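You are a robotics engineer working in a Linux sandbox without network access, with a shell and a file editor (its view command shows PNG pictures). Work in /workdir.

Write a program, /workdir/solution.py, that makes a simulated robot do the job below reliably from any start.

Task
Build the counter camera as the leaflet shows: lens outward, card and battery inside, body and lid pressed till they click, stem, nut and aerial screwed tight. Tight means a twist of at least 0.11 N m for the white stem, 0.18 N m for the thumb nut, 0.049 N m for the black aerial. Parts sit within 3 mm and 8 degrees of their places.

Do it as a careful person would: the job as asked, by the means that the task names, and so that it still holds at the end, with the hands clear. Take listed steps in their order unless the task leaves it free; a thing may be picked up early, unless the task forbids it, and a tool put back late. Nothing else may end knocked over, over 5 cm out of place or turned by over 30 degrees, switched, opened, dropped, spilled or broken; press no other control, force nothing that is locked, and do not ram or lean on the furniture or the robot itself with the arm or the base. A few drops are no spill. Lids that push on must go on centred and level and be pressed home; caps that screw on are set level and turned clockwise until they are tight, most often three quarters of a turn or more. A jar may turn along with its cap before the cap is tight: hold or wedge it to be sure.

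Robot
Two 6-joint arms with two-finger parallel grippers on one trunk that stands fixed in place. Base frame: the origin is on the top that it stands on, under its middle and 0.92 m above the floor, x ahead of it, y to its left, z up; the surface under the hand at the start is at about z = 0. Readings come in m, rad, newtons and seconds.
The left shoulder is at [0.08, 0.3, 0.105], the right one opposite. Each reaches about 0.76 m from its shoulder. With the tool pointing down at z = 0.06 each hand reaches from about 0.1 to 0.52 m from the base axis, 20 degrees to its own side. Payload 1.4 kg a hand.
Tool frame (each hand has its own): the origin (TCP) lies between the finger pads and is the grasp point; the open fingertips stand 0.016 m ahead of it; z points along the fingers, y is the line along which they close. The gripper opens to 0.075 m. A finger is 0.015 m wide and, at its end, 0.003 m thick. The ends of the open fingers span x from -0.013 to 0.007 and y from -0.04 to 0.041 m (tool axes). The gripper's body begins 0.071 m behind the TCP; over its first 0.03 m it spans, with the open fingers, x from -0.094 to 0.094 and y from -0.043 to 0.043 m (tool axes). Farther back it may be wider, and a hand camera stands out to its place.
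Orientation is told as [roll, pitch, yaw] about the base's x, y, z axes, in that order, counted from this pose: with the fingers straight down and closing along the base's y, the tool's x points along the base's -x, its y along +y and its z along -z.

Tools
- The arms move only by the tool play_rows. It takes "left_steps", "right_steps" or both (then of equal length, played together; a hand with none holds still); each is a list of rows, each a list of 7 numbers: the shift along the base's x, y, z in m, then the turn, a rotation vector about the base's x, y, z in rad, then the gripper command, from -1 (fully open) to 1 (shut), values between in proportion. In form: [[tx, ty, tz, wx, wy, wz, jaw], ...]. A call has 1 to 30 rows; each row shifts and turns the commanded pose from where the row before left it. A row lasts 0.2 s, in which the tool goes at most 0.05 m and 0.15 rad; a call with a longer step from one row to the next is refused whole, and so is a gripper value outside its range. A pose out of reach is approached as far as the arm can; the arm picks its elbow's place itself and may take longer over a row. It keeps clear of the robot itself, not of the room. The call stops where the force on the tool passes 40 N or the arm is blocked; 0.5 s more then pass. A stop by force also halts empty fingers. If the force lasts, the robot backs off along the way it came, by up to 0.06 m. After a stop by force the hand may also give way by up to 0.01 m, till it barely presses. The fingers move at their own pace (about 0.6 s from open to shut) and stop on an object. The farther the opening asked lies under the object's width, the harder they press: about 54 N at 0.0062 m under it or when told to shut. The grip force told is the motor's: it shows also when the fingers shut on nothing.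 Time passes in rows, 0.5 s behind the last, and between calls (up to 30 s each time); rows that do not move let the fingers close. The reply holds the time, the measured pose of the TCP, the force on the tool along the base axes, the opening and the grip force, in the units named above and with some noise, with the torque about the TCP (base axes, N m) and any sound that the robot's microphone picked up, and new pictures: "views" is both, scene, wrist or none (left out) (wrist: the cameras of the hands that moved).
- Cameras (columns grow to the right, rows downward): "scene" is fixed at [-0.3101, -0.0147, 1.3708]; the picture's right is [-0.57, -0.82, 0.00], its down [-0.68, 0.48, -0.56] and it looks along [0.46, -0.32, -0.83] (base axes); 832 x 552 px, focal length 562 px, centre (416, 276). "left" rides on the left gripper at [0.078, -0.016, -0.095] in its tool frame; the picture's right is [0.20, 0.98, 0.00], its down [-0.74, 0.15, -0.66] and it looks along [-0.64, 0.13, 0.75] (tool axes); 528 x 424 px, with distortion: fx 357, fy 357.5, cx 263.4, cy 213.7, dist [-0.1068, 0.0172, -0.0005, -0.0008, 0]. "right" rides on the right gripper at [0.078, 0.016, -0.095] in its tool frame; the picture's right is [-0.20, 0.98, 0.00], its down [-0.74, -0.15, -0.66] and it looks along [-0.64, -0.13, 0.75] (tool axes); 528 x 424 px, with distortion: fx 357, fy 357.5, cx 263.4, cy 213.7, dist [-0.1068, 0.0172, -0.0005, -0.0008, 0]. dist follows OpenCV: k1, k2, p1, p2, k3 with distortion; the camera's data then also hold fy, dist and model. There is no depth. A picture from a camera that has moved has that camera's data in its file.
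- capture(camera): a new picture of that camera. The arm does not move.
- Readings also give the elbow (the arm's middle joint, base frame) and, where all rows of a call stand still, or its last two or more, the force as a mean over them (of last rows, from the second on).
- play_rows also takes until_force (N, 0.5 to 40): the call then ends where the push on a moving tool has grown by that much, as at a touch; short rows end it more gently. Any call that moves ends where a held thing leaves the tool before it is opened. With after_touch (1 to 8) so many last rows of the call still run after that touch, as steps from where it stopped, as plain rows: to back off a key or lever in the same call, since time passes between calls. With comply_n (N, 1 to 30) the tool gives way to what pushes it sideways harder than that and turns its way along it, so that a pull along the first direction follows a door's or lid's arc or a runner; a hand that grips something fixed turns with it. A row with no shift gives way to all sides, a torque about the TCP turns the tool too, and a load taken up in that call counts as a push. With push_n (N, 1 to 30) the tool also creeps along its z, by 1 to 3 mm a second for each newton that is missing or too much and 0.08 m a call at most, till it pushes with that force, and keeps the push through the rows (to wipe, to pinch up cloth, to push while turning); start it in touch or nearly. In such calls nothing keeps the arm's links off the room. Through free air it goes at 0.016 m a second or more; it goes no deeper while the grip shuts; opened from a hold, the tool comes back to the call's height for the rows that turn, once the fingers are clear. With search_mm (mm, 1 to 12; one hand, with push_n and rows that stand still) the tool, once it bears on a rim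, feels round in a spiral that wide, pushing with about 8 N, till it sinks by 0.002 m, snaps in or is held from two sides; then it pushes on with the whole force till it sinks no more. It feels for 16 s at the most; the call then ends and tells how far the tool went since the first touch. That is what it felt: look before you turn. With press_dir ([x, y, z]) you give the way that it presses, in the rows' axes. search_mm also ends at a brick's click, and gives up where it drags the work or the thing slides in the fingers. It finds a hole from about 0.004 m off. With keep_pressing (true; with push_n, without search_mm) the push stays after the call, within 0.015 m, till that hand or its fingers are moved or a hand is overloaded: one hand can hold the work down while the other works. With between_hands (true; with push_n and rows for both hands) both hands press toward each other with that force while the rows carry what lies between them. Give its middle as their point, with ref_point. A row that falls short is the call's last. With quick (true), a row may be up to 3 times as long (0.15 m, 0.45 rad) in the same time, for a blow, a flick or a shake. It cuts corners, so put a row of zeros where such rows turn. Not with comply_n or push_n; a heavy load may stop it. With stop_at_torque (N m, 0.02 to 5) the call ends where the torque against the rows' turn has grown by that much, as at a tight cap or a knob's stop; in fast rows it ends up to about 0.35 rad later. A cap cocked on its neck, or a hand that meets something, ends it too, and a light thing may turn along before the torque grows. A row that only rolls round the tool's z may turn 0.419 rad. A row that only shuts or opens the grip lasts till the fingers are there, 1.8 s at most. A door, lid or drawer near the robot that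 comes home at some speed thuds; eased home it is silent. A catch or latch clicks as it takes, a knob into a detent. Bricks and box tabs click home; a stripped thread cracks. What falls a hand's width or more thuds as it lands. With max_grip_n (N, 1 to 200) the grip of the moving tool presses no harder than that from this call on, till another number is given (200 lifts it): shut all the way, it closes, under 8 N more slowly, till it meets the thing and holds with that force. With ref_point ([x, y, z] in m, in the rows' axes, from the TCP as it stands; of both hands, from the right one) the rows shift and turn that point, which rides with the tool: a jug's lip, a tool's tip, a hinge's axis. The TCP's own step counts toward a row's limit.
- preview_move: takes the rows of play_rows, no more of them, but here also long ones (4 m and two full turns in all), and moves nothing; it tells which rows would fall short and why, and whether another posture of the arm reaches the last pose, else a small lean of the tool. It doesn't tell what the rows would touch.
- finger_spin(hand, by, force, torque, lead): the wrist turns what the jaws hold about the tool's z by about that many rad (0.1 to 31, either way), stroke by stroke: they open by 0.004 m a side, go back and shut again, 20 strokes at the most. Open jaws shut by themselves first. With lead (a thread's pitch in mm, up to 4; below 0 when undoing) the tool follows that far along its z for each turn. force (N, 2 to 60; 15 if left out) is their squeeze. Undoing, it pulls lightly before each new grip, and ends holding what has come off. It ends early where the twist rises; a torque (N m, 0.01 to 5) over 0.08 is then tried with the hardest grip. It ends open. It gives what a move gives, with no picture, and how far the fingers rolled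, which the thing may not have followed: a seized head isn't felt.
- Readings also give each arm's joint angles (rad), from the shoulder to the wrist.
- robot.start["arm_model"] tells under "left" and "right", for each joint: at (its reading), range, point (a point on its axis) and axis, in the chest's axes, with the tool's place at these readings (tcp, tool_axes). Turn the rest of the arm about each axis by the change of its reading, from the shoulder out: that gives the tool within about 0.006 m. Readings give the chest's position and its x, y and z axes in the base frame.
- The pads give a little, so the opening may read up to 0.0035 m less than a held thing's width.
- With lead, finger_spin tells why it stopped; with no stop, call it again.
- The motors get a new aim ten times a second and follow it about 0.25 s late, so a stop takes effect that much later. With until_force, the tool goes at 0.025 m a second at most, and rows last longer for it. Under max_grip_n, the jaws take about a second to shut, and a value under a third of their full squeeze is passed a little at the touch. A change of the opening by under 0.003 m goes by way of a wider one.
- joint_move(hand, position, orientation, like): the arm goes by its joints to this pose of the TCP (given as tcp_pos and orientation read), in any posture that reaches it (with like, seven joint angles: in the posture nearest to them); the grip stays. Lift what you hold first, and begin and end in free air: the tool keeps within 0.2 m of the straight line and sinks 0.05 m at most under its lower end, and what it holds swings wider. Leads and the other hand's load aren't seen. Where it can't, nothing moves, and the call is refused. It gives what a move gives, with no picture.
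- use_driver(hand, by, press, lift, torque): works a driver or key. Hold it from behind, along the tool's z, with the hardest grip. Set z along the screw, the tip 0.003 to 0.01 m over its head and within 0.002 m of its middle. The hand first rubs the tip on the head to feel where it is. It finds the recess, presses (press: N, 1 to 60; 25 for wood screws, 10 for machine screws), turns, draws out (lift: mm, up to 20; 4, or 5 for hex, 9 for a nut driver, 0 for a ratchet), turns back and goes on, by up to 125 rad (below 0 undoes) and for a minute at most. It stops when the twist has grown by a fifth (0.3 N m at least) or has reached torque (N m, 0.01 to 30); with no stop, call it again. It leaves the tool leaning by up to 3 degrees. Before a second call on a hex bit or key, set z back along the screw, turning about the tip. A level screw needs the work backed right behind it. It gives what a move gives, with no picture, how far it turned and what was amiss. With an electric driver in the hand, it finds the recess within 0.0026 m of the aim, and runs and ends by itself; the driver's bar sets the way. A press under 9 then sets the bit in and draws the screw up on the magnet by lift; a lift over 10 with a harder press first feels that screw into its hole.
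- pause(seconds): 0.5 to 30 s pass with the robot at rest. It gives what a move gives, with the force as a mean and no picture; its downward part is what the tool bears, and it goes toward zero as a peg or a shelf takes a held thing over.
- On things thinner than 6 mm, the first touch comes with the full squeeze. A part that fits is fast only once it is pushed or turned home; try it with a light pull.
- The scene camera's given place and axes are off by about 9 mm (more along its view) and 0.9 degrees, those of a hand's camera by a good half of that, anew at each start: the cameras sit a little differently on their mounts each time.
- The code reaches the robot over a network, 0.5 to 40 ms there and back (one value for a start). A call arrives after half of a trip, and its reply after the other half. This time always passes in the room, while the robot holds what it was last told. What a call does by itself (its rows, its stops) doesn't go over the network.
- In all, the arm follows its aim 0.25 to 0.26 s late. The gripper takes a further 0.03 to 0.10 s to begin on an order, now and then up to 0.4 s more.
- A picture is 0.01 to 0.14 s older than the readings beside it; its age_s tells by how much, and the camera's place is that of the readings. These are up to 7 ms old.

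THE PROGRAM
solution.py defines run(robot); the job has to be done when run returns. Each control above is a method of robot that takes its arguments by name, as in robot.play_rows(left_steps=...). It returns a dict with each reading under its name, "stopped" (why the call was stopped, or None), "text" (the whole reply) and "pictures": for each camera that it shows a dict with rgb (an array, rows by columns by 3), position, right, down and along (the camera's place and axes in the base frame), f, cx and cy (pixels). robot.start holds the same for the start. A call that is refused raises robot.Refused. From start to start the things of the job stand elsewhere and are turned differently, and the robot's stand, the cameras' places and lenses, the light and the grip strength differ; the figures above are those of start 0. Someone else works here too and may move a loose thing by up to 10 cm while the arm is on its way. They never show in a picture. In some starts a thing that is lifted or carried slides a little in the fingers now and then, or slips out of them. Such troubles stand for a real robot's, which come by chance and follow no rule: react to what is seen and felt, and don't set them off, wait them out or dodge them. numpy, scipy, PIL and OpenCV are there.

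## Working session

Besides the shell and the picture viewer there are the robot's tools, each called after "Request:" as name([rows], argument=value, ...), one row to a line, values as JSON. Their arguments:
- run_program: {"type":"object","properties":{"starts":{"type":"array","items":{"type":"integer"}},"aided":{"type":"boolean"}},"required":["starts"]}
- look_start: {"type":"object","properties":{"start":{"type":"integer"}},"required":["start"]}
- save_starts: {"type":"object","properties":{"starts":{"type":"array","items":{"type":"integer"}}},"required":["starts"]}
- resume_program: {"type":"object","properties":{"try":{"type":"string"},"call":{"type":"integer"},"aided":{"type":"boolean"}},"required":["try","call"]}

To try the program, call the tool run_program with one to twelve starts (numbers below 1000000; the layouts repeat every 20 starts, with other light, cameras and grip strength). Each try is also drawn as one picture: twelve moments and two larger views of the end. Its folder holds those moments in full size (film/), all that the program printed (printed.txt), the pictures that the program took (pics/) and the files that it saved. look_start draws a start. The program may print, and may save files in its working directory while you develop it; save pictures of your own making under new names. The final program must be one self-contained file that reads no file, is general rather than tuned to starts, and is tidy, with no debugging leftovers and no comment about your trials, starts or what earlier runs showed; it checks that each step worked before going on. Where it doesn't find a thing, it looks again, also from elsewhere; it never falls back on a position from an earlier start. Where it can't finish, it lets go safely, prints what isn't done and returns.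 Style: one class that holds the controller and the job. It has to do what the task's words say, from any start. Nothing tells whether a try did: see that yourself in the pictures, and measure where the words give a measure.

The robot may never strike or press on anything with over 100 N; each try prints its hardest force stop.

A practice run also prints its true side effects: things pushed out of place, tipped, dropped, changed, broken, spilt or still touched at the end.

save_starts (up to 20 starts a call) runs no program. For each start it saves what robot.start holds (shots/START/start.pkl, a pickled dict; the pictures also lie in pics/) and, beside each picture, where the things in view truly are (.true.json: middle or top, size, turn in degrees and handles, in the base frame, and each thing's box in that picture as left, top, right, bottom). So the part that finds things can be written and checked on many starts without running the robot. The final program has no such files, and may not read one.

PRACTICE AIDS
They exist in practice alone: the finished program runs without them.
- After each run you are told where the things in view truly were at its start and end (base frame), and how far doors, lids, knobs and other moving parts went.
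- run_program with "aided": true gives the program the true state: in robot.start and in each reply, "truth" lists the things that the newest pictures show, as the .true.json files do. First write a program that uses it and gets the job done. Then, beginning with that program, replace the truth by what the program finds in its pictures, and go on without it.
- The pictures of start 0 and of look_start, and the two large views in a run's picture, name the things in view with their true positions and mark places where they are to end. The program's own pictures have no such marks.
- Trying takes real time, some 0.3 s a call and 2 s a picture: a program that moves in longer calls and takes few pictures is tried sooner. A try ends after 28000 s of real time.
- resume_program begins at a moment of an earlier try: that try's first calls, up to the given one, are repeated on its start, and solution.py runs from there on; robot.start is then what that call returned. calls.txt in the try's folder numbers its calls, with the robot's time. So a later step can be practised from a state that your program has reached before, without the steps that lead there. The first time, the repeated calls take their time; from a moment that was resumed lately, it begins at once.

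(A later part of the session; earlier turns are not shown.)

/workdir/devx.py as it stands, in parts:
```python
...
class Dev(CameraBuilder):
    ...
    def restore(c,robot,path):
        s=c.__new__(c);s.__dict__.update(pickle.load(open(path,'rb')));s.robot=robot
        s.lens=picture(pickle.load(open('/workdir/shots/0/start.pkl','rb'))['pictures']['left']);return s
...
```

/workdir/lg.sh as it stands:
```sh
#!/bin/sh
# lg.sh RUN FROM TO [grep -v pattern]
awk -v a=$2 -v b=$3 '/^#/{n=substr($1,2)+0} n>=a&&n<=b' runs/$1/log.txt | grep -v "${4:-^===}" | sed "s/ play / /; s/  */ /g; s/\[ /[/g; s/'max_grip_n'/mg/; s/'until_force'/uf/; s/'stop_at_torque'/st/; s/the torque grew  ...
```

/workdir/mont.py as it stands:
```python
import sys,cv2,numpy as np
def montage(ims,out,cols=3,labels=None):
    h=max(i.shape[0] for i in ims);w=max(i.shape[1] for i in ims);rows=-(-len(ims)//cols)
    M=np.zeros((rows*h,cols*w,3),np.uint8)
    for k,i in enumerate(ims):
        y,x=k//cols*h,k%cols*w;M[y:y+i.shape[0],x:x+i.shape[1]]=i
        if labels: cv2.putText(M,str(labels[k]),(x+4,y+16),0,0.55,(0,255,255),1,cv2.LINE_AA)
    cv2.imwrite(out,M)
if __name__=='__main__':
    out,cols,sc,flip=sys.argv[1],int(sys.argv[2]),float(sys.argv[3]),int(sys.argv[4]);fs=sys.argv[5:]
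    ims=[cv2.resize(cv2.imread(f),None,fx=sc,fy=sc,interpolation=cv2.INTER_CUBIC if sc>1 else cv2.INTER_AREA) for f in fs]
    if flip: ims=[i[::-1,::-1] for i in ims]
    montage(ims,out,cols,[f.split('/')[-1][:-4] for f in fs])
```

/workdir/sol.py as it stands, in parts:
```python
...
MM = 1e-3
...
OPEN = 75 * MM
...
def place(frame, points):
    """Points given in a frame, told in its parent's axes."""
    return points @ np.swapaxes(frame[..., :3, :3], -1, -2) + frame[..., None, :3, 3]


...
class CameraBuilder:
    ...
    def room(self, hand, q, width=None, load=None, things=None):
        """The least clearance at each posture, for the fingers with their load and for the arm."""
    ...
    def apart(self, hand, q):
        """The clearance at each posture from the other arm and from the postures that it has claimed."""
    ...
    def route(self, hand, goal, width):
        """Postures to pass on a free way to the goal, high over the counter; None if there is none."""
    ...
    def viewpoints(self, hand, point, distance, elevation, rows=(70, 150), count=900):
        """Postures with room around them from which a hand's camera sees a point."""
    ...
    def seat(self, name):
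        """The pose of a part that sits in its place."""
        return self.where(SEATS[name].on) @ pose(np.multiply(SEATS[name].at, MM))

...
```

```bash
cd /workdir; for d in runs/015*; do echo "$d $(grep FEEL $d/log.txt | sed 's/[][]/ /g' | awk '{printf "%s@%s(%s,%s):%s%s ",substr($3,1,3),$2,$4,$5,substr($10,1,1),$11}')"; done; grep -h "search_mm" runs/015*/log.txt | sed "s/.*search_mm': 4}//; s/the left tool went since the first touch//; s/the right tool went since the first touch//" | cut -c1-210; for d in runs/015*; do echo "$d $(grep '^stroke' $d/log.txt | awk '{n[$3]++; l[$3]=$4; r[$3]=$8} END{for(k in n) printf "%s %dx%d r%s; ",k,n[k],l[k],r[k]}') $(grep PICK $d/log.txt | awk '{printf "%s%s%s ",substr($4,1,3),substr($3,1,1),$8}')"; done
```

```text
runs/015_start20 ste@123(1.4,-0.1):T2 arm@242(0.4,-0.2):T1 nut@270(-0.6,-0.4):T3 bod@459(1.5,-2.7):T2 car@497(0.2,0.3):T2 bat@532(-0.2,0.4):T3 lid@575(1.5,1.2):T3 aer@621(0.3,-0.1):T3 
runs/015_start21 ste@95(-0.5,-0.):T2 
runs/015_start22 ste@155(1.3,-0.3):F3 ste@176(1.,-0.6):F3 ste@193(0.1,0.5):T1 arm@309(-0.2,1.1):T2 nut@341(0.8,0.1):F3 nut@361(-4.2,1.1):F3 nut@383(-5.,3.5):F3 nut@405(-7.1,3.9):F3 nut@420(-0.1,0.1):T3 bod@630(0.3,0.2):T1 car@669(0.1,0.8):T1 bat@705(-0.3,-1.):T3 lid@743(0.7,-0.3):T3 
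runs/015_start23 ste@193(-0.3,0.7):F3 ste@214(-0.3,0.8):T2 arm@334(-0.4,0.4):T3 nut@368(-0.6,-0.3):T2 bod@558(0.4,-0.2):T3 car@591(-0.7,0.4):T1 bat@622(0.3,-0.2):T3 lid@659(0.5,0.5):T2 aer@704(-0.,0.1):T3 
runs/015_start24 ste@216(-0.1,0.2):T3 arm@348(0.3,0.5):T2 nut@387(0.8,-0.1):T3 bod@572(-0.,0.6):T2 car@610(-0.5,0.):T3 bat@643(-0.,-0.4):T3 lid@676(0.1,0.4):T2 aer@722(1.4,-2.6):T1 
runs/015_start25 ste@121(0.5,0.4):T2 arm@230(-0.4,0.4):T2 nut@261(-0.2,-0.3):T3 bod@425(0.7,0.):T1 car@460(-0.6,-0.4):T3 bat@516(0.,0.):T2 lid@558(-6.2,0.9):F3 lid@580(-3.5,0.1):F3 lid@602(-1.7,0.7):F3 lid@624(-5.4,1.7):F3 lid@657(-7.2,1.):F3 lid@679(-10.3,1.1):T1 
runs/015_start26 ste@97(0.2,-0.1):F3 ste@118(-0.8,1.1):T3 arm@235(-0.3,-0.1):T1 nut@270(-0.5,-0.1):T1 
runs/015_start27 ste@64(-0.3,-0.3):T2 arm@182(-0.5,0.5):F3 arm@203(0.1,-0.3):T1 nut@234(-0.1,-0.2):T2 bod@446(0.6,0.2):T2 car@477(0.2,0.):T3 bat@511(-0.1,0.2):T2 lid@551(-0.1,-0.1):T2 aer@587(0.3,-0.1):T2 
 : [0.0012, -0.0014, -0.0061] | STOP 1 (left): it sank and bears again, or is held from two sides; cm
 : [0.0004, -0.0001, -0.0434] | STOP 1 (left): it sank and bears again, or is held from two sides; cm
 : [-0.0007, 0.0017, -0.0003]
 : [-0.002, -0.0005, -0.0005] | heard: pop
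 : [-0.0002, 0.0004, 0.0]
 : [-0.0004, 0.0003, 0.0]
 : [-0.0004, -0.0003, -0.0001]
 : [-0.0009, -0.0002, -0.0007]
 : [-0.001, 0.0, -0.0008]
 : [-0.0007, -0.0002, -0.0007]
 : [0.0028, -0.0019, -0.0061] | STOP 1 (left): it sank and bears again, or is held from two sides; cm
 : [-0.0011, 0.001, 0.0002]
 : [-0.0001, 0.0004, 0.0007] | heard: snap | STOP 1 (left): it sank and bears again, or is held from two sides; cm
 : [0.0, 0.0001, 0.0]
 : [0.0, 0.0003, 0.0002]
 : [0.0003, 0.0001, -0.0008] | heard: snap | STOP 1 (right): it sank and bears again, or is held from two sides; cm
 : [-0.0009, 0.0009, -0.0003]
 : [0.0009, -0.0013, -0.0062] | heard: pop | STOP 1 (left): it sank and bears again, or is held from two sides; cm
 : [-0.0018, 0.0017, -0.009] | STOP 1 (left): it sank and bears again, or is held from two sides; cm
 : [-0.0006, 0.0005, -0.0013]
 : [-0.0003, -0.0008, -0.0002]
 : [-0.0016, 0.0045, -0.0006]
 : [-0.0002, 0.0, -0.0016]
 : [0.0009, 0.0001, -0.0172] | STOP 1 (right): it sank and bears again, or is held from two sides; cm
 : [-0.0045, 0.0067, -0.0021]
 : [-0.0018, 0.0033, 0.0013]
 : [-0.0002, 0.0001, 0.0026]
 : [0.0006, -0.0002, 0.0019]
 : [-0.0039, 0.0077, -0.0023]
 : [-0.0006, 0.0006, 0.0001]
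 : [-0.0011, -0.0016, -0.0081] | STOP 1 (left): it sank and bears again, or is held from two sides; cm
 : [0.0, 0.0002, 0.0002]
 : [0.0002, -0.0002, -0.0005] | STOP 1 (right): it sank and bears again, or is held from two sides; cm
runs/015_start20 nut 18x10 r-0.8; aerial 11x9 r-0.8; stem 10x10 r0.4;  stel20 arml20 nutl20 bodr30 carl40 batl40 lidr40 aerl30 
runs/015_start21 stem 10x10 r1.0;  stel20 arml0 arml20 
runs/015_start22 nut 19x10 r-0.7; stem 10x10 r0.4;  stel10 arml10 nutl20 bodr30 carl30 batl40 lidl40 
runs/015_start23 nut 21x9 r0.8; aerial 16x6 r0.8; stem 11x9 r-0.3;  stel10 armr20 nutl20 bodr20 carr30 batr30 lidl40 aerl40 
runs/015_start24 nut 18x10 r1.0; aerial 14x7 r-0.6; stem 10x10 r0.5;  stel30 arml0 armr20 nutl40 bodr30 carl30 batl40 lidr40 aerl40 
runs/015_start25 nut 18x10 r1.3; stem 10x10 r0.3;  stel10 arml10 nutl10 bodr20 carr40 batr40 batr40 lidr40 
runs/015_start26 nut 20x9 r0.6; stem 10x10 r0.9;  stel20 arml30 nutl20 bodr40 
runs/015_start27 nut 19x10 r0.8; aerial 14x7 r0.8; stem 10x10 r0.3;  stel10 arml20 nutl30 bodr40 bodl40 carr40 batl30 lidl20 aerl30 
```

```bash
cd /workdir; W=170; ./lg.sh 015_start26 94 122 "look"; ./lg.sh 015_start23 192 197 "look"; ./lg.sh 015_start22 154 159 "look"; ./lg.sh 015_start22 340 345 look; ./lg.sh 015_start27 181 186 look; grep -h "^FEEL" runs/015*/log.txt | grep "True 3" | sed 's/  */ /g; s/\[.*True 3//' | tr '\n' ' '
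```

```text
#94 l n1 [380.4 -7.6 98.1] F[3 -3 1] M-0.06 w21.3 g27 
#95 l n1 [380 -7.5 97.4] F[4 -4 2] M0.02 w21.3 g25 
#98 l n3 [380.1 -7.2 94.1] F[2 -1 2] M-0.03 w21.3 g26 
#99 l n2 [379.9 -7.3 93.9] F[1 -1 1] M0.00 w21.3 g26 
#100 l n1 [379.7 -6.8 93.1] F[0 -0 5] M-0.01 w21.3 g26 {'push_n': 4, 'search_mm': 4} the left tool went since the first touch: [-0.0006, 0.0006, 0.000
FEEL 97 stem [0.2 -0.1 15.2 -0.5 -3.4 -1.9] False 3 -> [2.7 -2.9 11.1]
#101 l n1 [381.8 -9.5 93 ] F[-2 2 1] M-0.02 w21.3 g26 
#104 l n1 [382.7 -9.1 94.6] F[0 -1 3] M0.01 w21.3 g26 
#105 l n1 [378.3 -6.5 93.3] F[-1 1 -1] M-0.05 w21.3 g26 
#106 l n1 [379.1 -5 94.5] F[-0 0 0] M0.01 w21.3 g26 
#107 l n1 [374.1 0.8 94.9] F[-4 3 -2] M-0.03 w21.3 g26 
#110 l n1 [378.5 -2.8 95.3] F[4 -3 3] M-0.02 w21.3 g27 
#111 l n1 [379.7 -3.8 94.6] F[-3 2 -2] M0.06 w21.3 g27 
#112 l n1 [380.3 -5.6 94.9] F[1 -0 3] M0.00 w21.3 g26 
#115 l n1 [380.3 -4.3 94.1] F[0 0 1] M0.00 w21.3 g26 
#116 l n1 [379.9 -4.7 94.1] F[-1 1 0] M-0.01 w21.3 g26 
#117 l n1 [379.7 -4.9 94.3] F[1 -1 2] M-0.02 w21.3 g26 
#118 l n1 [379.4 -5.3 94.2] F[2 -2 2] M0.01 w21.3 g26 
#119 l n3 [378.7 -4.9 93.7] F[0 -0 4] M0.04 w21.3 g26 
#120 l n2 [378.6 -5.2 93.3] F[-3 4 2] M0.01 w21.3 g26 
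#121 l n1 [379.2 -5.8 86.3] F[-0 -0 -0] M-0.02 w21.3 g26 {'push_n': 4, 'search_mm': 4} the left tool went since the first touch: [-0.0011, -0.0016, -0
FEEL 118 stem [-0.8 1.1 11.8 7.2 5.9 -1.3] True 3 -> [1.2 -0.9 3.9]
#194 l n4 [172.3 -7.4 95 ] F[0 -1 2] M0.02 w20.7 g30 
#195 l n2 [172.3 -7.4 94.9] F[1 -1 3] M-0.04 w20.7 g31 
#196 l n1 [172.1 -7.5 94.7] F[0 -2 8] M-0.01 w20.7 g30 {'push_n': 4, 'search_mm': 4} the left tool went since the first touch: [0.0, 0.0001, 0.0]
FEEL 193 stem [-0.3 0.7 14.9 -0.2 -0.4 -3.5] False 3 -> [-0.9 -1.8 11.3]
#197 l n1 [172.8 -8.7 94.8] F[-1 0 3] M0.05 w20.7 g31 
#154 l n1 [353.2 95.2 94.2] F[-3 2 -3] M0.01 w20.6 g32 
#155 l n1 [355.4 96.1 95.9] F[-1 0 -0] M0.03 w20.6 g33 
#156 l n4 [356.7 95.4 94.3] F[0 0 -0] M0.01 w20.6 g32 
#157 l n2 [355.3 96.6 91 ] F[1 -1 2] M0.01 w20.6 g32 
#158 l n1 [355.7 96.9 90.2] F[-2 0 5] M0.01 w20.6 g32 {'push_n': 4, 'search_mm': 4} the left tool went since the first touch: [-0.0002, 0.0004, 0.0]
FEEL 155 stem [1.3 -0.3 17 -4.3 -4.7 -3.3] False 3 -> [2.3 -0.1 11.3]
#159 l n1 [356.3 96.2 90.4] F[-2 1 3] M0.02 w20.6 g32 
#342 l n3 [361.4 91.4 131.8] F[1 -0 2] M0.03 w27.4 g31 
#343 l n2 [361.3 90.9 131.8] F[2 -0 4] M-0.03 w27.4 g30 
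#344 l n1 [361.9 92 131.1] F[-0 -1 6] M0.03 w27.4 g31 {'push_n': 4, 'search_mm': 4} the left tool went since the first touch: [-0.0004, -0.0003, -0.00
FEEL 341 nut [0.8 0.1 16.1 0.4 1.7 -6.2] False 3 -> [3.2 0.4 11.2]
#345 l n1 [361.7 92 131.2] F[-0 0 2] M-0.02 w27.4 g31 
#183 l n3 [321.4 41.2 131.4] F[2 -0 3] M-0.03 w23.4 g33 
#184 l n2 [321.5 41.6 131.4] F[1 0 4] M0.02 w23.4 g34 
#185 l n1 [321.7 41.5 131.2] F[-2 1 6] M-0.06 w23.4 g33 {'push_n': 4, 'search_mm': 4} the left tool went since the first touch: [0.0, 0.0002, 0.0002]
FEEL 182 arm [-0.5 0.5 29.4 2.2 3.7 -9.7] False 3 -> [0.5 1.6 23.4]
#186 l n1 [322.1 41.3 131 ] F[-3 2 3] M0.06 w23.4 g34 
FEEL 270 nut  -> [1.3 0.7 4.7] FEEL 532 battery  -> [-0.3 0. 0.8] FEEL 575 lid  -> [-2.8 -0.4 0.6] FEEL 621 aerial  -> [5.2 1.2 2.5] FEEL 420 nut  -> [ 3.8 -0.7 4.7] FEEL 705 battery  -> [ 0.9 -2.5 2.4] FEEL 743 lid  -> [-1.1 0.6 2.4] FEEL 334 arm  -> [-1.4 0.2 -0.3] FEEL 558 body  -> [-1.2 -0.4 0.6] FEEL 622 battery  -> [ 0.9 -3.4 0. ] FEEL 704 aerial  -> [-1.1 2.5 3.1] FEEL 216 stem  -> [ 5.2 -3.9 4.5] FEEL 387 nut  -> [ 2. -1.8 4.6] FEEL 610 card  -> [2.5 0.5 2.4] FEEL 643 battery  -> [ 1. -0.8 1. ] FEEL 261 nut  -> [1.9 0.5 3.8] FEEL 460 card  -> [-0.5 0.7 1.8] FEEL 118 stem  -> [ 1.2 -0.9 3.9] FEEL 477 card  -> [-3.4 0.1 0.8] 
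```

```bash
cd /workdir; W=170; ./lg.sh 015_start26 86 97 | grep look; ./lg.sh 015_start23 192 193 | grep look; ./lg.sh 015_start22 340 341 | grep look; python3 mont.py v/m.png 3 .62 0 runs/015_start26/ov_096.jpg runs/015_start26/ov_097.jpg runs/015_start22/ov_341.jpg runs/015_start23/ov_192.jpg runs/015_start23/ov_193.jpg runs/015_start22/ov_340.jpg; ls runs/015_start26/pics | head -4
```

```text
#87 look l body:168/88/0 foot:70/77/1 stem:81/86/0 leaf:45/95/1 bloc:54/89/1
#88 look r righ:101/83/0 foot:99/76/0 leaf:102/86/34 boar:234/56/37! stem:44/100/2 aeri:68/83/6
#92 look l body:174/90/1 foot:68/85/2 stem:81/87/1 leaf:41/92/0 bloc:54/92/0
#93 look r righ:101/86/0 foot:97/61/1 leaf:102/88/10 boar:236/55/42! stem:44/100/5 aeri:69/86/1
#96 look l body:177/92/0 foot:66/86/1 stem:81/83/0 leaf:39/94/0 bloc:51/92/0
#97 look r righ:101/84/0 foot:92/59/1 leaf:101/90/6 boar:237/57/44! stem:44/100/4 aeri:63/90/0
#192 look l foot:70/88/0 stem:77/89/0 body:89/86/3 bloc:63/91/0 arm:114/77/0 batt:21/90/0
#193 look r righ:103/97/0 bloc:41/97/0 arm:35/95/0 boar:271/70/3 foot:132/81/1 card:26/88/0 stem:82/81/1 aeri:53/95/0
#340 look l arm:149/71/1 boar:15/85/0 body:144/69/0 nut:33/85/8 foot:32/84/0 stem:45/82/1 leaf:83/84/8 lid:15/100/0
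#341 look r righ:103/91/0 body:68/74/4 arm:143/82/1 leaf:86/59/6 foot:20/72/0 stem:25/68/0 nut:22/72/1 aeri:41/97/1
000_left.json
000_left.png
000_right.json
000_right.png
```

View /workdir/v/m.png

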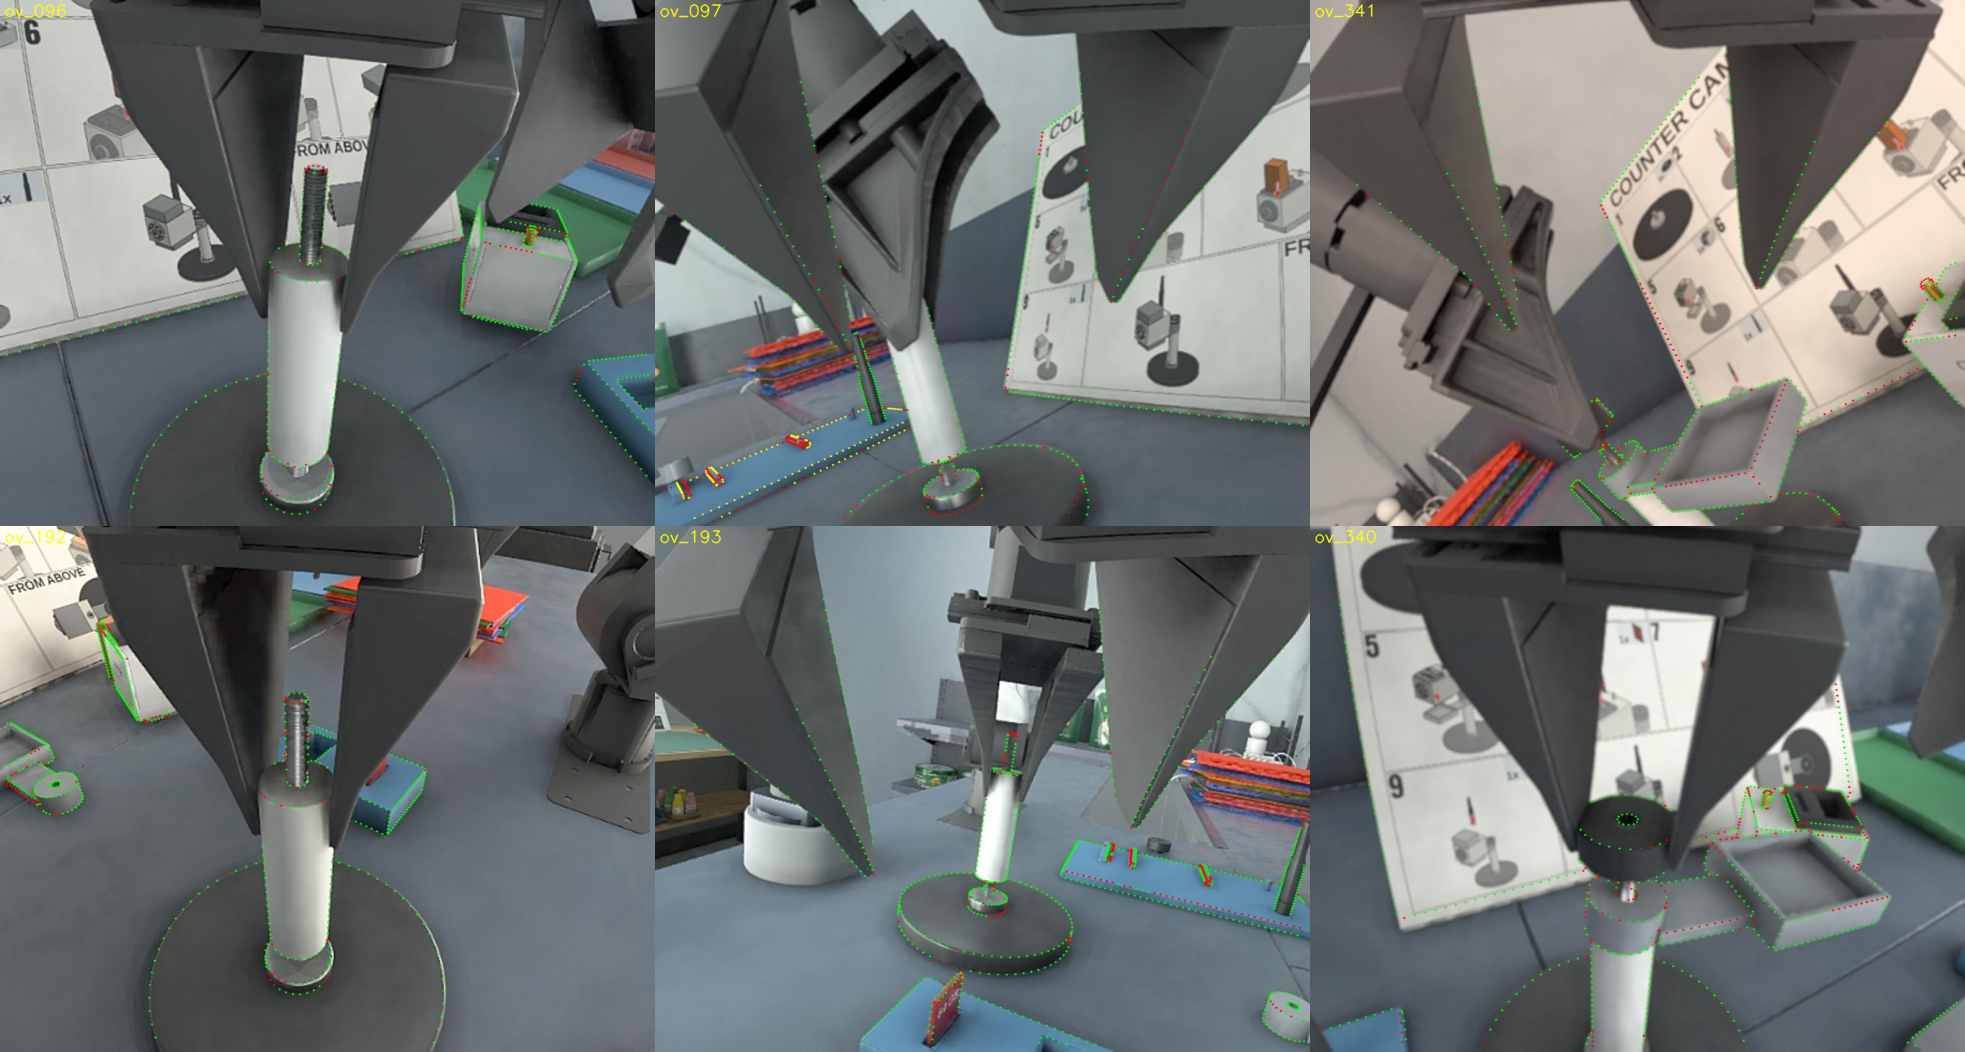

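```bash
cd /workdir; export W=175; ./lg.sh 015_start21 169 206 | grep -v "^#1[78][0-9] [lr] n"; echo; ./lg.sh 015_start26 452 472; echo; ./lg.sh 015_start22 711 718;echo; ./lg.sh 015_start25 534 544
```

```text
#169 l n7 [349.2 20.5 143.5] F[-1 1 -1] M-0.01 w32.0 g0 
DONE stem [349 20 72] y-18 | true [350, 20, 73] -153.0 0 rise 0.0
bearing -100
PICK 169 left arm yaw 285 pitch 0
#171 join l n0 [178.3 254 51.1] F[1 -2 0] M0.07 w41.9 g0 
#172 look l left:104/94/0 arm:126/90/3 boar:124/78/1
#175 look l left:104/95/0 arm:118/89/0 boar:84/90/0
#181 look l arm:80/95/3 boar:78/72/2
PICK 184 left arm yaw 90 pitch 20
#186 look l left:104/97/0 arm:84/96/0w lid:67/58/1
#189 look l left:104/97/0 arm:90/86/0 lid:56/55/0!
#190 l n1 [137.1 146.3 10 ] F[-0 -0 1] M0.00 w24.8 g33 {mg: 40} 
#191 l n4 [136.9 146.2 37.3] F[-1 1 -2] M0.03 w24.8 g32 
#192 l n23 [345.6 20.1 144.7] F[-2 1 -1] M-0.02 w24.8 g32 
#193 look l arm:72/82/1w body:245/88/0 boar:46/90/0 leaf:55/83/1 batt:22/88/2 aeri:76/97/2
#194 look l arm:71/84/0 body:245/88/1 boar:46/85/1 leaf:55/81/0 batt:22/88/0 aeri:76/97/0
PRINT Trying again: the foot was not where it had been seen
#195 l n3 [343.1 21.1 174.2] F[-1 1 -2] M-0.02 w24.8 g33 
#196 l n9 [280.4 40.2 160.3] F[1 -1 1] M-0.02 w24.8 g32 
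#197 look l arm:73/69/8 body:249/88/0 boar:140/49/1! leaf:39/100/1 stem:31/90/1 batt:51/90/0 foot:52/90/1
#198 l n11 [350.1 21.7 146.9] F[-0 1 -1] M0.01 w24.8 g33 
#199 look l arm:73/80/0 body:244/87/1 boar:45/93/0 leaf:53/77/2 batt:24/92/1 aeri:72/96/2
#200 look l arm:73/79/0 body:244/87/0 boar:45/84/1 leaf:53/71/1 batt:24/91/0 aeri:72/99/0
PRINT Trying again: the foot was not where it had been seen
#201 l n5 [278.2 38.4 150.6] F[1 -2 0] M0.01 w24.8 g32 
#202 look l arm:71/85/0 boar:50/92/0 body:194/86/0 bloc:100/74/6 stem:33/77/3 batt:10/81/0! aeri:22/100/1 foot:42/72/0
ADOPT 202 block [267 -168 9] y-57 | true [272, -169, 10] -56.0 0 merit 0.77
#203 l n7 [342.7 20 147.4] F[-1 1 -1] M-0.01 w24.8 g33 
#204 look l arm:73/83/0 body:259/87/1 boar:45/91/0 leaf:54/77/1 batt:16/92/0 aeri:70/99/1
#205 look l arm:73/83/0 body:259/88/0 boar:45/87/1 leaf:54/81/0 batt:16/92/0 aeri:70/99/0
PRINT Trying again: the foot was not where it had been seen
#206 l n8 [265.6 49 119.1] F[0 -1 -1] M-0.05 w24.8 g33 

#452 look r righ:86/86/0 body:155/71/16 leaf:16/93/0
#453 r n1 [426.7 -211.5 40.5] F[1 1 -1] M-0.01 w72.2 g0 
#454 r n1 [427.2 -208 40.8] F[2 1 -0] M0.03 w72.2 g0 
#455 r n1 [427.5 -208.2 40.9] F[-2 -3 -1] M-0.01 w72.2 g0 
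#456 r n1 [428.3 -207.6 42.1] F[1 -0 -0] M-0.01 w72.2 g0 
#457 r n1 [427.4 -208.6 42.2] F[3 2 1] M-0.05 w72.2 g0 
#458 r n1 [427.4 -208.1 42.2] F[1 2 1] M-0.01 w55.3 g40 {mg: 45} 
#459 r n3 [424.9 -209.3 68.4] F[-0 -1 -1] M-0.03 w55.0 g38 
#460 r n23 [403.3 49.3 164.3] F[-0 -0 1] M-0.01 w55.0 g42 
#461 look r body:166/25/6w! arm:14/28/1w! boar:178/63/4 leaf:51/86/9
#462 l n10 [290.3 98.5 163 ] F[0 -1 1] M-0.02 w74.7 g0 
#463 look r body:157/27/7w! arm:14/27/2w! leaf:51/82/0 boar:179/59/2
#464 look l left:103/94/0 body:130/30/14w! arm:133/45/7w! stem:30/74/0 nut:52/79/4 aeri:47/90/1
PRINT Trying again: the body was not seen in the fingers
#465 r n3 [400.4 43.1 184.6] F[-4 -3 -4] M-0.03 w55.0 g42 
#466 r n1 [401.3 41.4 194.7] F[-3 -2 -4] M0.01 w55.0 g42 
#467 r n3 [398.7 52.3 161.2] F[1 -2 1] M0.01 w55.0 g42 
#468 look r body:158/41/30w! arm:15/28/0w! boar:183/64/3 leaf:54/88/4
#469 l n7 [277.2 35 136.6] F[0 0 -0] M0.01 w74.7 g0 
#470 look r body:155/40/38w! arm:15/35/0w! boar:180/65/0 leaf:54/90/2
#471 look l left:103/96/0 body:163/19/13w! boar:50/92/1 arm:142/34/13w! foot:59/85/0 leaf:113/83/7 stem:44/89/0 nut:41/73/6 aeri:81/93/0
PRINT Trying again: the body was not seen in the fingers
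#472 r n3 [395.9 46.9 184 ] F[-4 -3 -4] M0.04 w55.0 g42 

#711 l n1 [353.8 -4.9 179.8] F[2 -3 7] M0.02 w45.7 g0 
#712 l n3 [348.6 4.6 189.8] F[-2 0 -3] M0.01 w40.9 g0 
#713 l n2 [348.4 4.9 205.6] F[-1 0 -1] M0.01 w40.9 g0 
#714 look l left:94/90/0 body:119/73/13 batt:27/92/7 card:22/68/5 leaf:77/57/7 bloc:39/77/18
#715 look r righ:103/85/0 body:201/62/10 batt:25/70/4 card:17/96/0
DONE battery [350 -5 153] y-7 | true [337, 5, 154] 172.0 0 rise -1.0
PICK 715 left lid yaw 0 pitch 40
#716 r n12 [344.8 -387.1 242.3] F[0 -0 -1] M0.00 w74.6 g0 
#717 l n20 [270.4 -54.1 32.2] F[1 -1 1] M0.00 w65.7 g0 heard: pop
HEARD 717 ['pop'] 0
#718 join l n0 [271.1 -59.3 43.9] F[0 3 -1] M0.01 w65.7 g0 

#534 look r body:148/75/6 lid:62/96/0 arm:11/48/2! batt:16/69/1! boar:75/73/2 card:9/58/0! nut:52/74/1 aeri:81/95/2
#535 r n21 [330.8 -369 237 ] F[0 -0 -0] M0.04 w49.5 g41 
#536 l n30 [172 173.9 150.5] F[-2 -1 -2] M-0.04 w74.9 g0 
#537 l n7 [209.3 154.2 223.9] F[-0 0 -1] M-0.04 w74.9 g0 
#538 look r lid:59/100/1
#539 look l left:102/81/0 body:251/83/8 arm:73/70/1 batt:22/86/0 foot:80/83/4 card:19/87/0 stem:45/85/2 bloc:14/77/0 nut:27/76/1w
#540 r n30 [302.8 -254.3 224.1] F[0 -0 0] M-0.03 w49.5 g40 
#541 r n30 [273.5 -137.3 210.6] F[0 -0 -0] M-0.01 w49.5 g40 
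#542 r n30 [244.1 -20.4 198.7] F[-1 -0 -1] M0.01 w49.5 g40 
#543 r n25 [220 77.1 195.2] F[-3 -4 -2] M0.00 w49.5 g40 heard: pop
HEARD 543 ['pop'] 0
#544 r n1 [217.9 80.8 195.3] F[-1 -1 1] M-0.01 w49.5 g40 
```

```bash
cd /workdir; export W=175; ./lg.sh 015_start25 524 534;  ./lg.sh 015_start25 545 552; grep "body" runs/015_start26/log.txt | grep -v look | head; ./lg.sh 015_start26 444 451; python3 mont.py v/m.png 3 .5 0 runs/015_start26/ov_452.jpg runs/015_start26/ov_461.jpg runs/015_start26/ov_464.jpg runs/015_start25/ov_534.jpg runs/015_start25/ov_545.jpg runs/015_start21/ov_194.jpg
```

```text
#524 look r righ:95/88/0 body:170/79/2 arm:9/36/2! batt:31/93/3 boar:72/71/10 card:22/75/0 nut:52/76/3 aeri:42/94/1
#525 look l left:102/90/0 body:259/74/0 arm:41/79/0 boar:38/82/2 batt:25/91/2 card:20/81/0 foot:63/78/0 bloc:93/91/1 stem:30/90/0 nut:32/81/0 lid:87/87/0
DONE battery [211 77 153] y-69 | true [207, 73, 154] 113.0 0 rise -1.4
PICK 525 right lid yaw 180 pitch 40
#526 r n24 [231.2 -204.7 43.8] F[-1 -2 -2] M0.09 w66.5 g0 
#527 look r righ:105/83/0 lid:80/99/1 leaf:30/100/4
#528 r n1 [232 -205.7 43.4] F[0 1 0] M-0.01 w66.5 g0 
#529 r n4 [231.9 -206.2 13.7] F[-1 -0 0] M0.06 w66.5 g0 {uf: 15} 
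#530 look r righ:101/76/0 lid:80/88/2 leaf:22/100/5
#531 r n1 [231.7 -208 12.9] F[-0 0 1] M-0.01 w49.5 g40 {mg: 40} 
#532 r n3 [230.7 -208.9 39.2] F[-1 0 -2] M-0.02 w49.5 g40 
#533 r n25 [219.6 78.2 205.2] F[-0 -2 0] M-0.02 w49.5 g41 
#534 look r body:148/75/6 lid:62/96/0 arm:11/48/2! batt:16/69/1! boar:75/73/2 card:9/58/0! nut:52/74/1 aeri:81/95/2
#545 r n1 [217.7 82 195.4] F[-0 -1 2] M-0.02 w49.5 g40 
#546 r n1 [217.4 83.4 195.3] F[2 2 5] M0.01 w49.5 g40 
#547 look r body:130/24/1! arm:12/57/0! lid:60/84/0 boar:52/78/1w nut:52/78/5 aeri:35/93/2
#548 look l left:102/80/0 body:214/45/7! arm:62/37/19! lid:60/74/2 foot:79/87/1 stem:49/91/0 bloc:14/52/0! nut:28/35/1!
#549 r n2 [216.7 86.8 195.2] F[1 1 5] M0.01 w49.5 g41 
#550 r n1 [216.8 85.5 194.9] F[1 1 8] M0.01 w49.5 g40 
#551 r n1 [217.2 85.4 194.8] F[0 1 6] M-0.01 w49.5 g41 
#552 r n1 [217.1 85.3 194.7] F[-2 -2 5] M0.01 w49.5 g40 
ADOPT 32 body [ 427 -204   36] y39 t0 | true [425, -207, 36] 38.0 0 merit 0.86
    body [ 428 -206   36] y39 t0 | true [425, -207, 36] 38.0 0 trust 4
=== snapshot body call 444 t694 cpu110
PICK 444 right body yaw 270 pitch 40
PRINT Trying again: the body was not seen in the fingers
PRINT Trying again: the body was not seen in the fingers
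PRINT Trying again: the body was not seen in the fingers
PRINT Trying again: the body was not seen in the fingers
PRINT Trying again: the body was not seen in the fingers
PRINT Trying again: the body was not seen in the fingers
#444 l n3 [377.1 -13.4 143.2] F[-1 2 -1] M0.04 w38.9 g0 
DONE nut [379 -13 118] y-168 | true [377, -7, 119] 152.0 0 rise 0.0
PICK 444 right body yaw 270 pitch 40
#445 l n15 [333.6 360.4 232.8] F[-0 0 -0] M0.01 w38.9 g0 
#446 join l n0 [333.5 360.4 232.3] F[-0 0 -0] M0.01 w38.9 g0 
#447 r n20 [425.1 -215.4 87.9] F[-1 -1 -1] M-0.02 w75.1 g0 
#448 r n1 [425.1 -215.7 87.2] F[-1 -0 0] M0.02 w72.2 g0 
#449 look r righ:102/92/0 body:148/86/5 leaf:12/100/7
#450 r n1 [426.5 -214 84.6] F[-0 -1 -1] M0.00 w72.2 g0 
#451 r n5 [427.2 -211.7 41.7] F[1 -1 -0] M0.04 w72.2 g0 {uf: 15} [ WARN:0@0.029] global loadsave.cpp:275 findDecoder imread_('runs/015_start25/ov_545.jpg'): can't open/read file: check file path/integrity
Traceback (most recent call last):
  File "/workdir/mont.py", line 11, in <module>
    ims=[cv2.resize(cv2.imread(f),None,fx=sc,fy=sc,interpolation=cv2.INTER_CUBIC if sc>1 else cv2.INTER_AREA) for f in fs]
         ~~~~~~~~~~^^^^^^^^^^^^^^^^^^^^^^^^^^^^^^^^^^^^^^^^^^^^^^^^^^^^^^^^^^^^^^^^^^^^^^^^^^^^^^^^^^^^^^^^^^
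cv2.error: OpenCV(4.12.0) /io/opencv/modules/imgproc/src/resize.cpp:4208: error: (-215:Assertion failed) !ssize.empty() in function 'resize'
```

View /workdir/v/m.png

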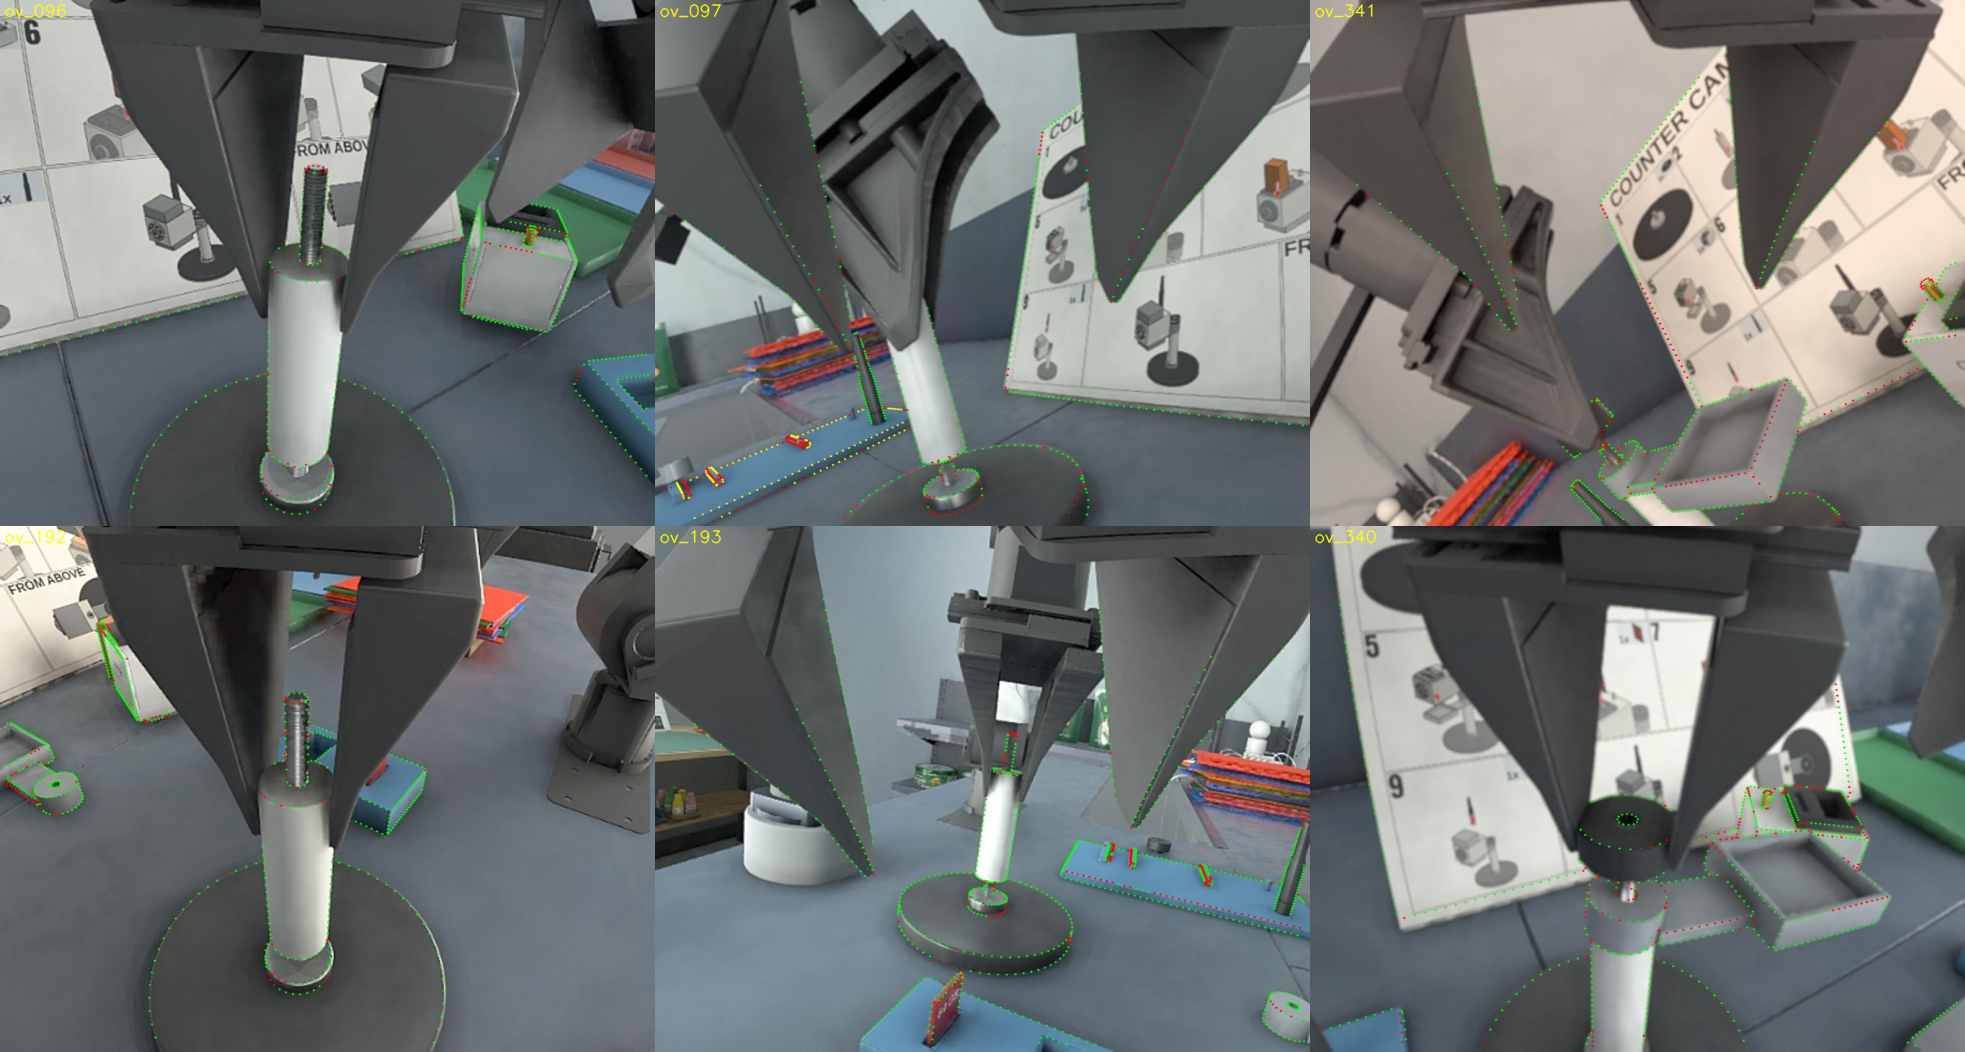

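```bash
cd /workdir; python3 mont.py v/m.png 3 .45 0 runs/015_start26/ov_452.jpg runs/015_start26/ov_461.jpg runs/015_start26/ov_464.jpg runs/015_start25/ov_534.jpg runs/015_start25/ov_548.jpg runs/015_start21/ov_194.jpg; grep -n "DONE\|bearing" runs/015_start26/log.txt
```

```text
246:DONE stem [384 -13  72] y-13 t0 | true [377, -7, 73] -123.0 0 rise -0.0
248:bearing -180
288:DONE arm [387  31 101] y171 t6 | true [384, 36, 101] 171.0 6 rise -3.1
513:DONE nut [379 -13 118] y-168 t1 | true [377, -7, 119] 152.0 0 rise 0.0
```

View /workdir/v/m.png

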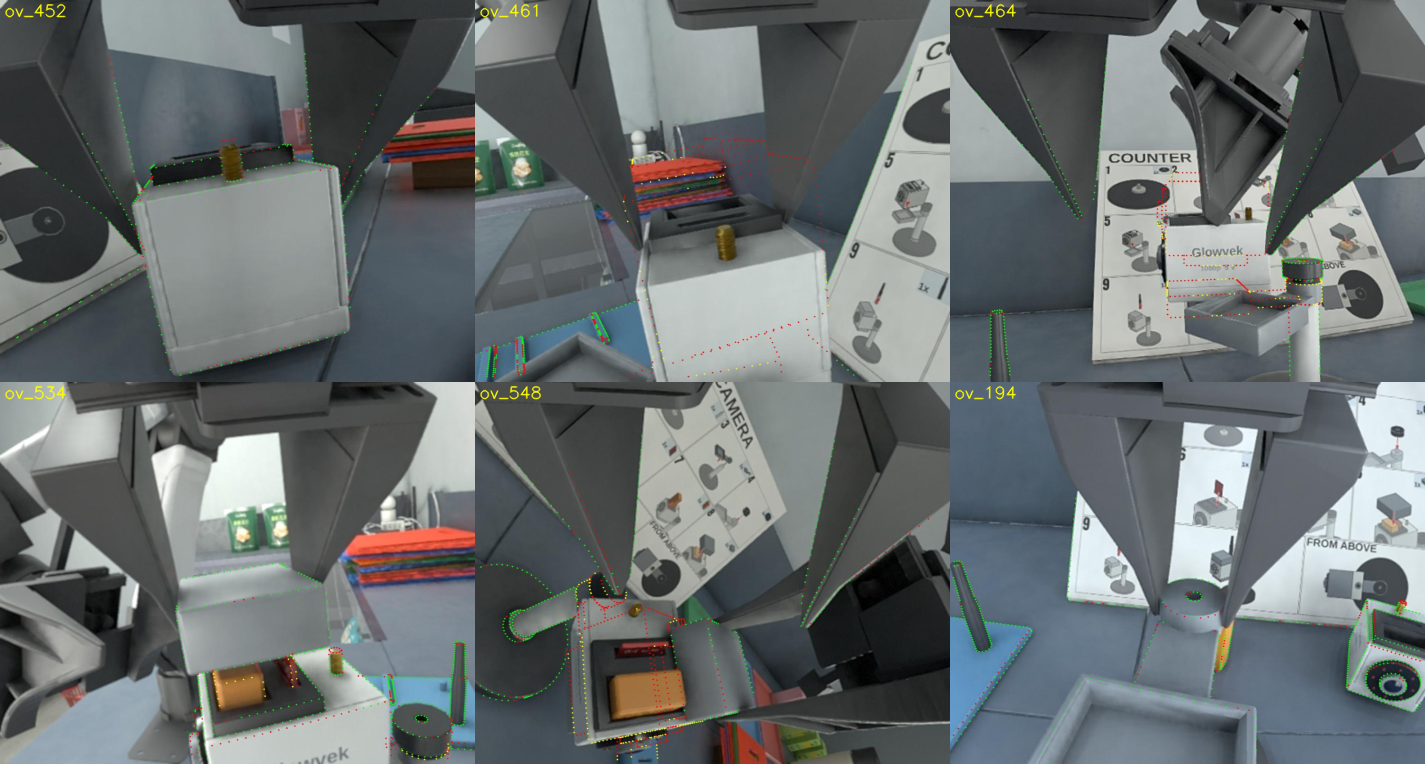

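```bash
cd /workdir; export W=175; for r in 26; do grep "look" runs/015_start$r/log.txt | awk '{n=substr($1,2)+0} n>243&&n<444' | grep -o "^#[0-9]*\|look [lr]\| arm:[^ ]*" | tr '\n' ' ' | sed 's/look //g; s/  */ /g; s/arm://g'; done; echo; ./lg.sh 015_start26 276 296 look; cat > t4.py <<'EOF'
from devx import *
import os;os.chdir('/tmp')
c=Dev.restore(Record(),'/workdir/runs/015_start21/snap_back194.pkl')
mouth=place(c.seat('arm'),np.array([[0,44.3,26]])*MM)[0]
print(c.arms['left'].q*1e3,c.arms['right'].q*1e3,mouth*1e3)
q,C=c.viewpoints('right',mouth,(.13,.33),(8,65),(40,190),4000);print(len(q))
for k in range(min(len(q),8)):
    t=time.time();print(q[k]*1e3,C[k,:3,3]*1e3,c.route('right',q[k],OPEN) is not None,time.time()-t)
print(c.apart('right',c.arms['right'].q),c.room('right',c.arms['right'].q))
EOF
python3 t4.py
```

```text
#246 l #249 l #255 l 117/82/1 #257 l 116/80/0 #258 r 132/78/2 #261 l 116/83/1 #262 r 130/79/1 #266 l 120/86/0 #267 r 130/79/0 #273 l 100/91/0 #274 r 116/80/0 #277 l 91/86/0 #278 r 119/77/0 #282 l 113/89/1 #283 r 126/78/0 #292 l 113/92/1w #293 r 121/71/1 #300 l 113/91/1w #301 r 112/74/1 #307 l 115/88/0w #308 r 125/73/1 #315 l 112/90/0w #316 r 124/73/2 #322 l 110/91/0w #323 r 120/73/1 #329 l 106/92/0w #330 r 116/70/0 #337 l 108/91/0w #338 r 124/69/1 #344 l 105/91/0w #345 r 116/71/1 #351 l 111/88/0w #352 r 120/68/2 #358 l 107/90/0w #359 r 115/79/1w #365 l 106/91/13w #366 r 108/73/2 #372 l 105/91/2w #373 r 107/72/2 #381 l 103/93/0w #382 r 93/73/0 #390 l 106/91/1w #391 r 111/66/6 #399 l 106/91/1w #400 r 95/68/2 #408 l 103/91/1w #409 r 93/68/4 #417 l 104/91/1w #418 r 97/68/1 #426 l 105/91/2w #427 r 92/80/0 #434 l 105/91/0w #435 r 97/75/1 #441 l 100/87/1w #442 r 95/72/0 
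#276 l n3 [378.8 -12.7 149.9] F[-3 5 -2] M-0.04 w36.0 g0 
#279 r n11 [337.3 -377.3 244.7] F[1 -0 1] M0.02 w75.1 g0 
#280 l n5 [376.6 -13.6 144.4] F[2 -2 1] M-0.03 w41.0 g0 
#281 r n12 [340.8 -136 163.7] F[0 -1 0] M-0.02 w75.1 g0 
#284 l n2 [376.3 -13.1 125.6] F[-2 1 -0] M-0.03 w41.0 g0 {uf: 15} 
#285 l n7 [381.1 -9.8 129.4] F[3 -4 2] M0.03 w41.0 g0 
#286 l n1 [377.6 -10.6 125.9] F[-2 4 -1] M0.02 w41.0 g0 
#287 l n1 [378.9 -11.7 127 ] F[-1 1 -1] M0.02 w41.0 g0 
#288 l n1 [379.3 -11.6 127.7] F[0 -0 2] M0.05 w28.8 g18 {mg: 22.0} 
#289 l n16 [378.2 -13.3 127.4] F[1 -1 2] M0.03 w28.8 g18 {st: 0.27} 
#290 l n1 [378.3 -13.2 127.2] F[-1 1 -0] M0.06 w38.7 g0 
#291 l n17 [380.4 -11.4 128.5] F[3 -3 1] M-0.04 w38.7 g0 
stroke 291 nut 9 False sq22 rise 6.5 foot -113.0
#294 l n1 [380 -10.9 125.6] F[4 -5 2] M0.02 w38.7 g0 
#295 l n1 [378.9 -12.1 125.3] F[-1 0 0] M0.00 w38.7 g0 
#296 l n1 [378.6 -12.1 125.3] F[2 -1 0] M-0.01 w29.2 g20 {mg: 22.0} 
[ 788.5  380.3 1230.1 1245.7 1747.   625. ] [-247.8 -252.7 1601.4 1204.8 1568.8    4.4] [348.6  19.7 123.1]
0
[0.2] (array([0.1]), array([0.]))
```

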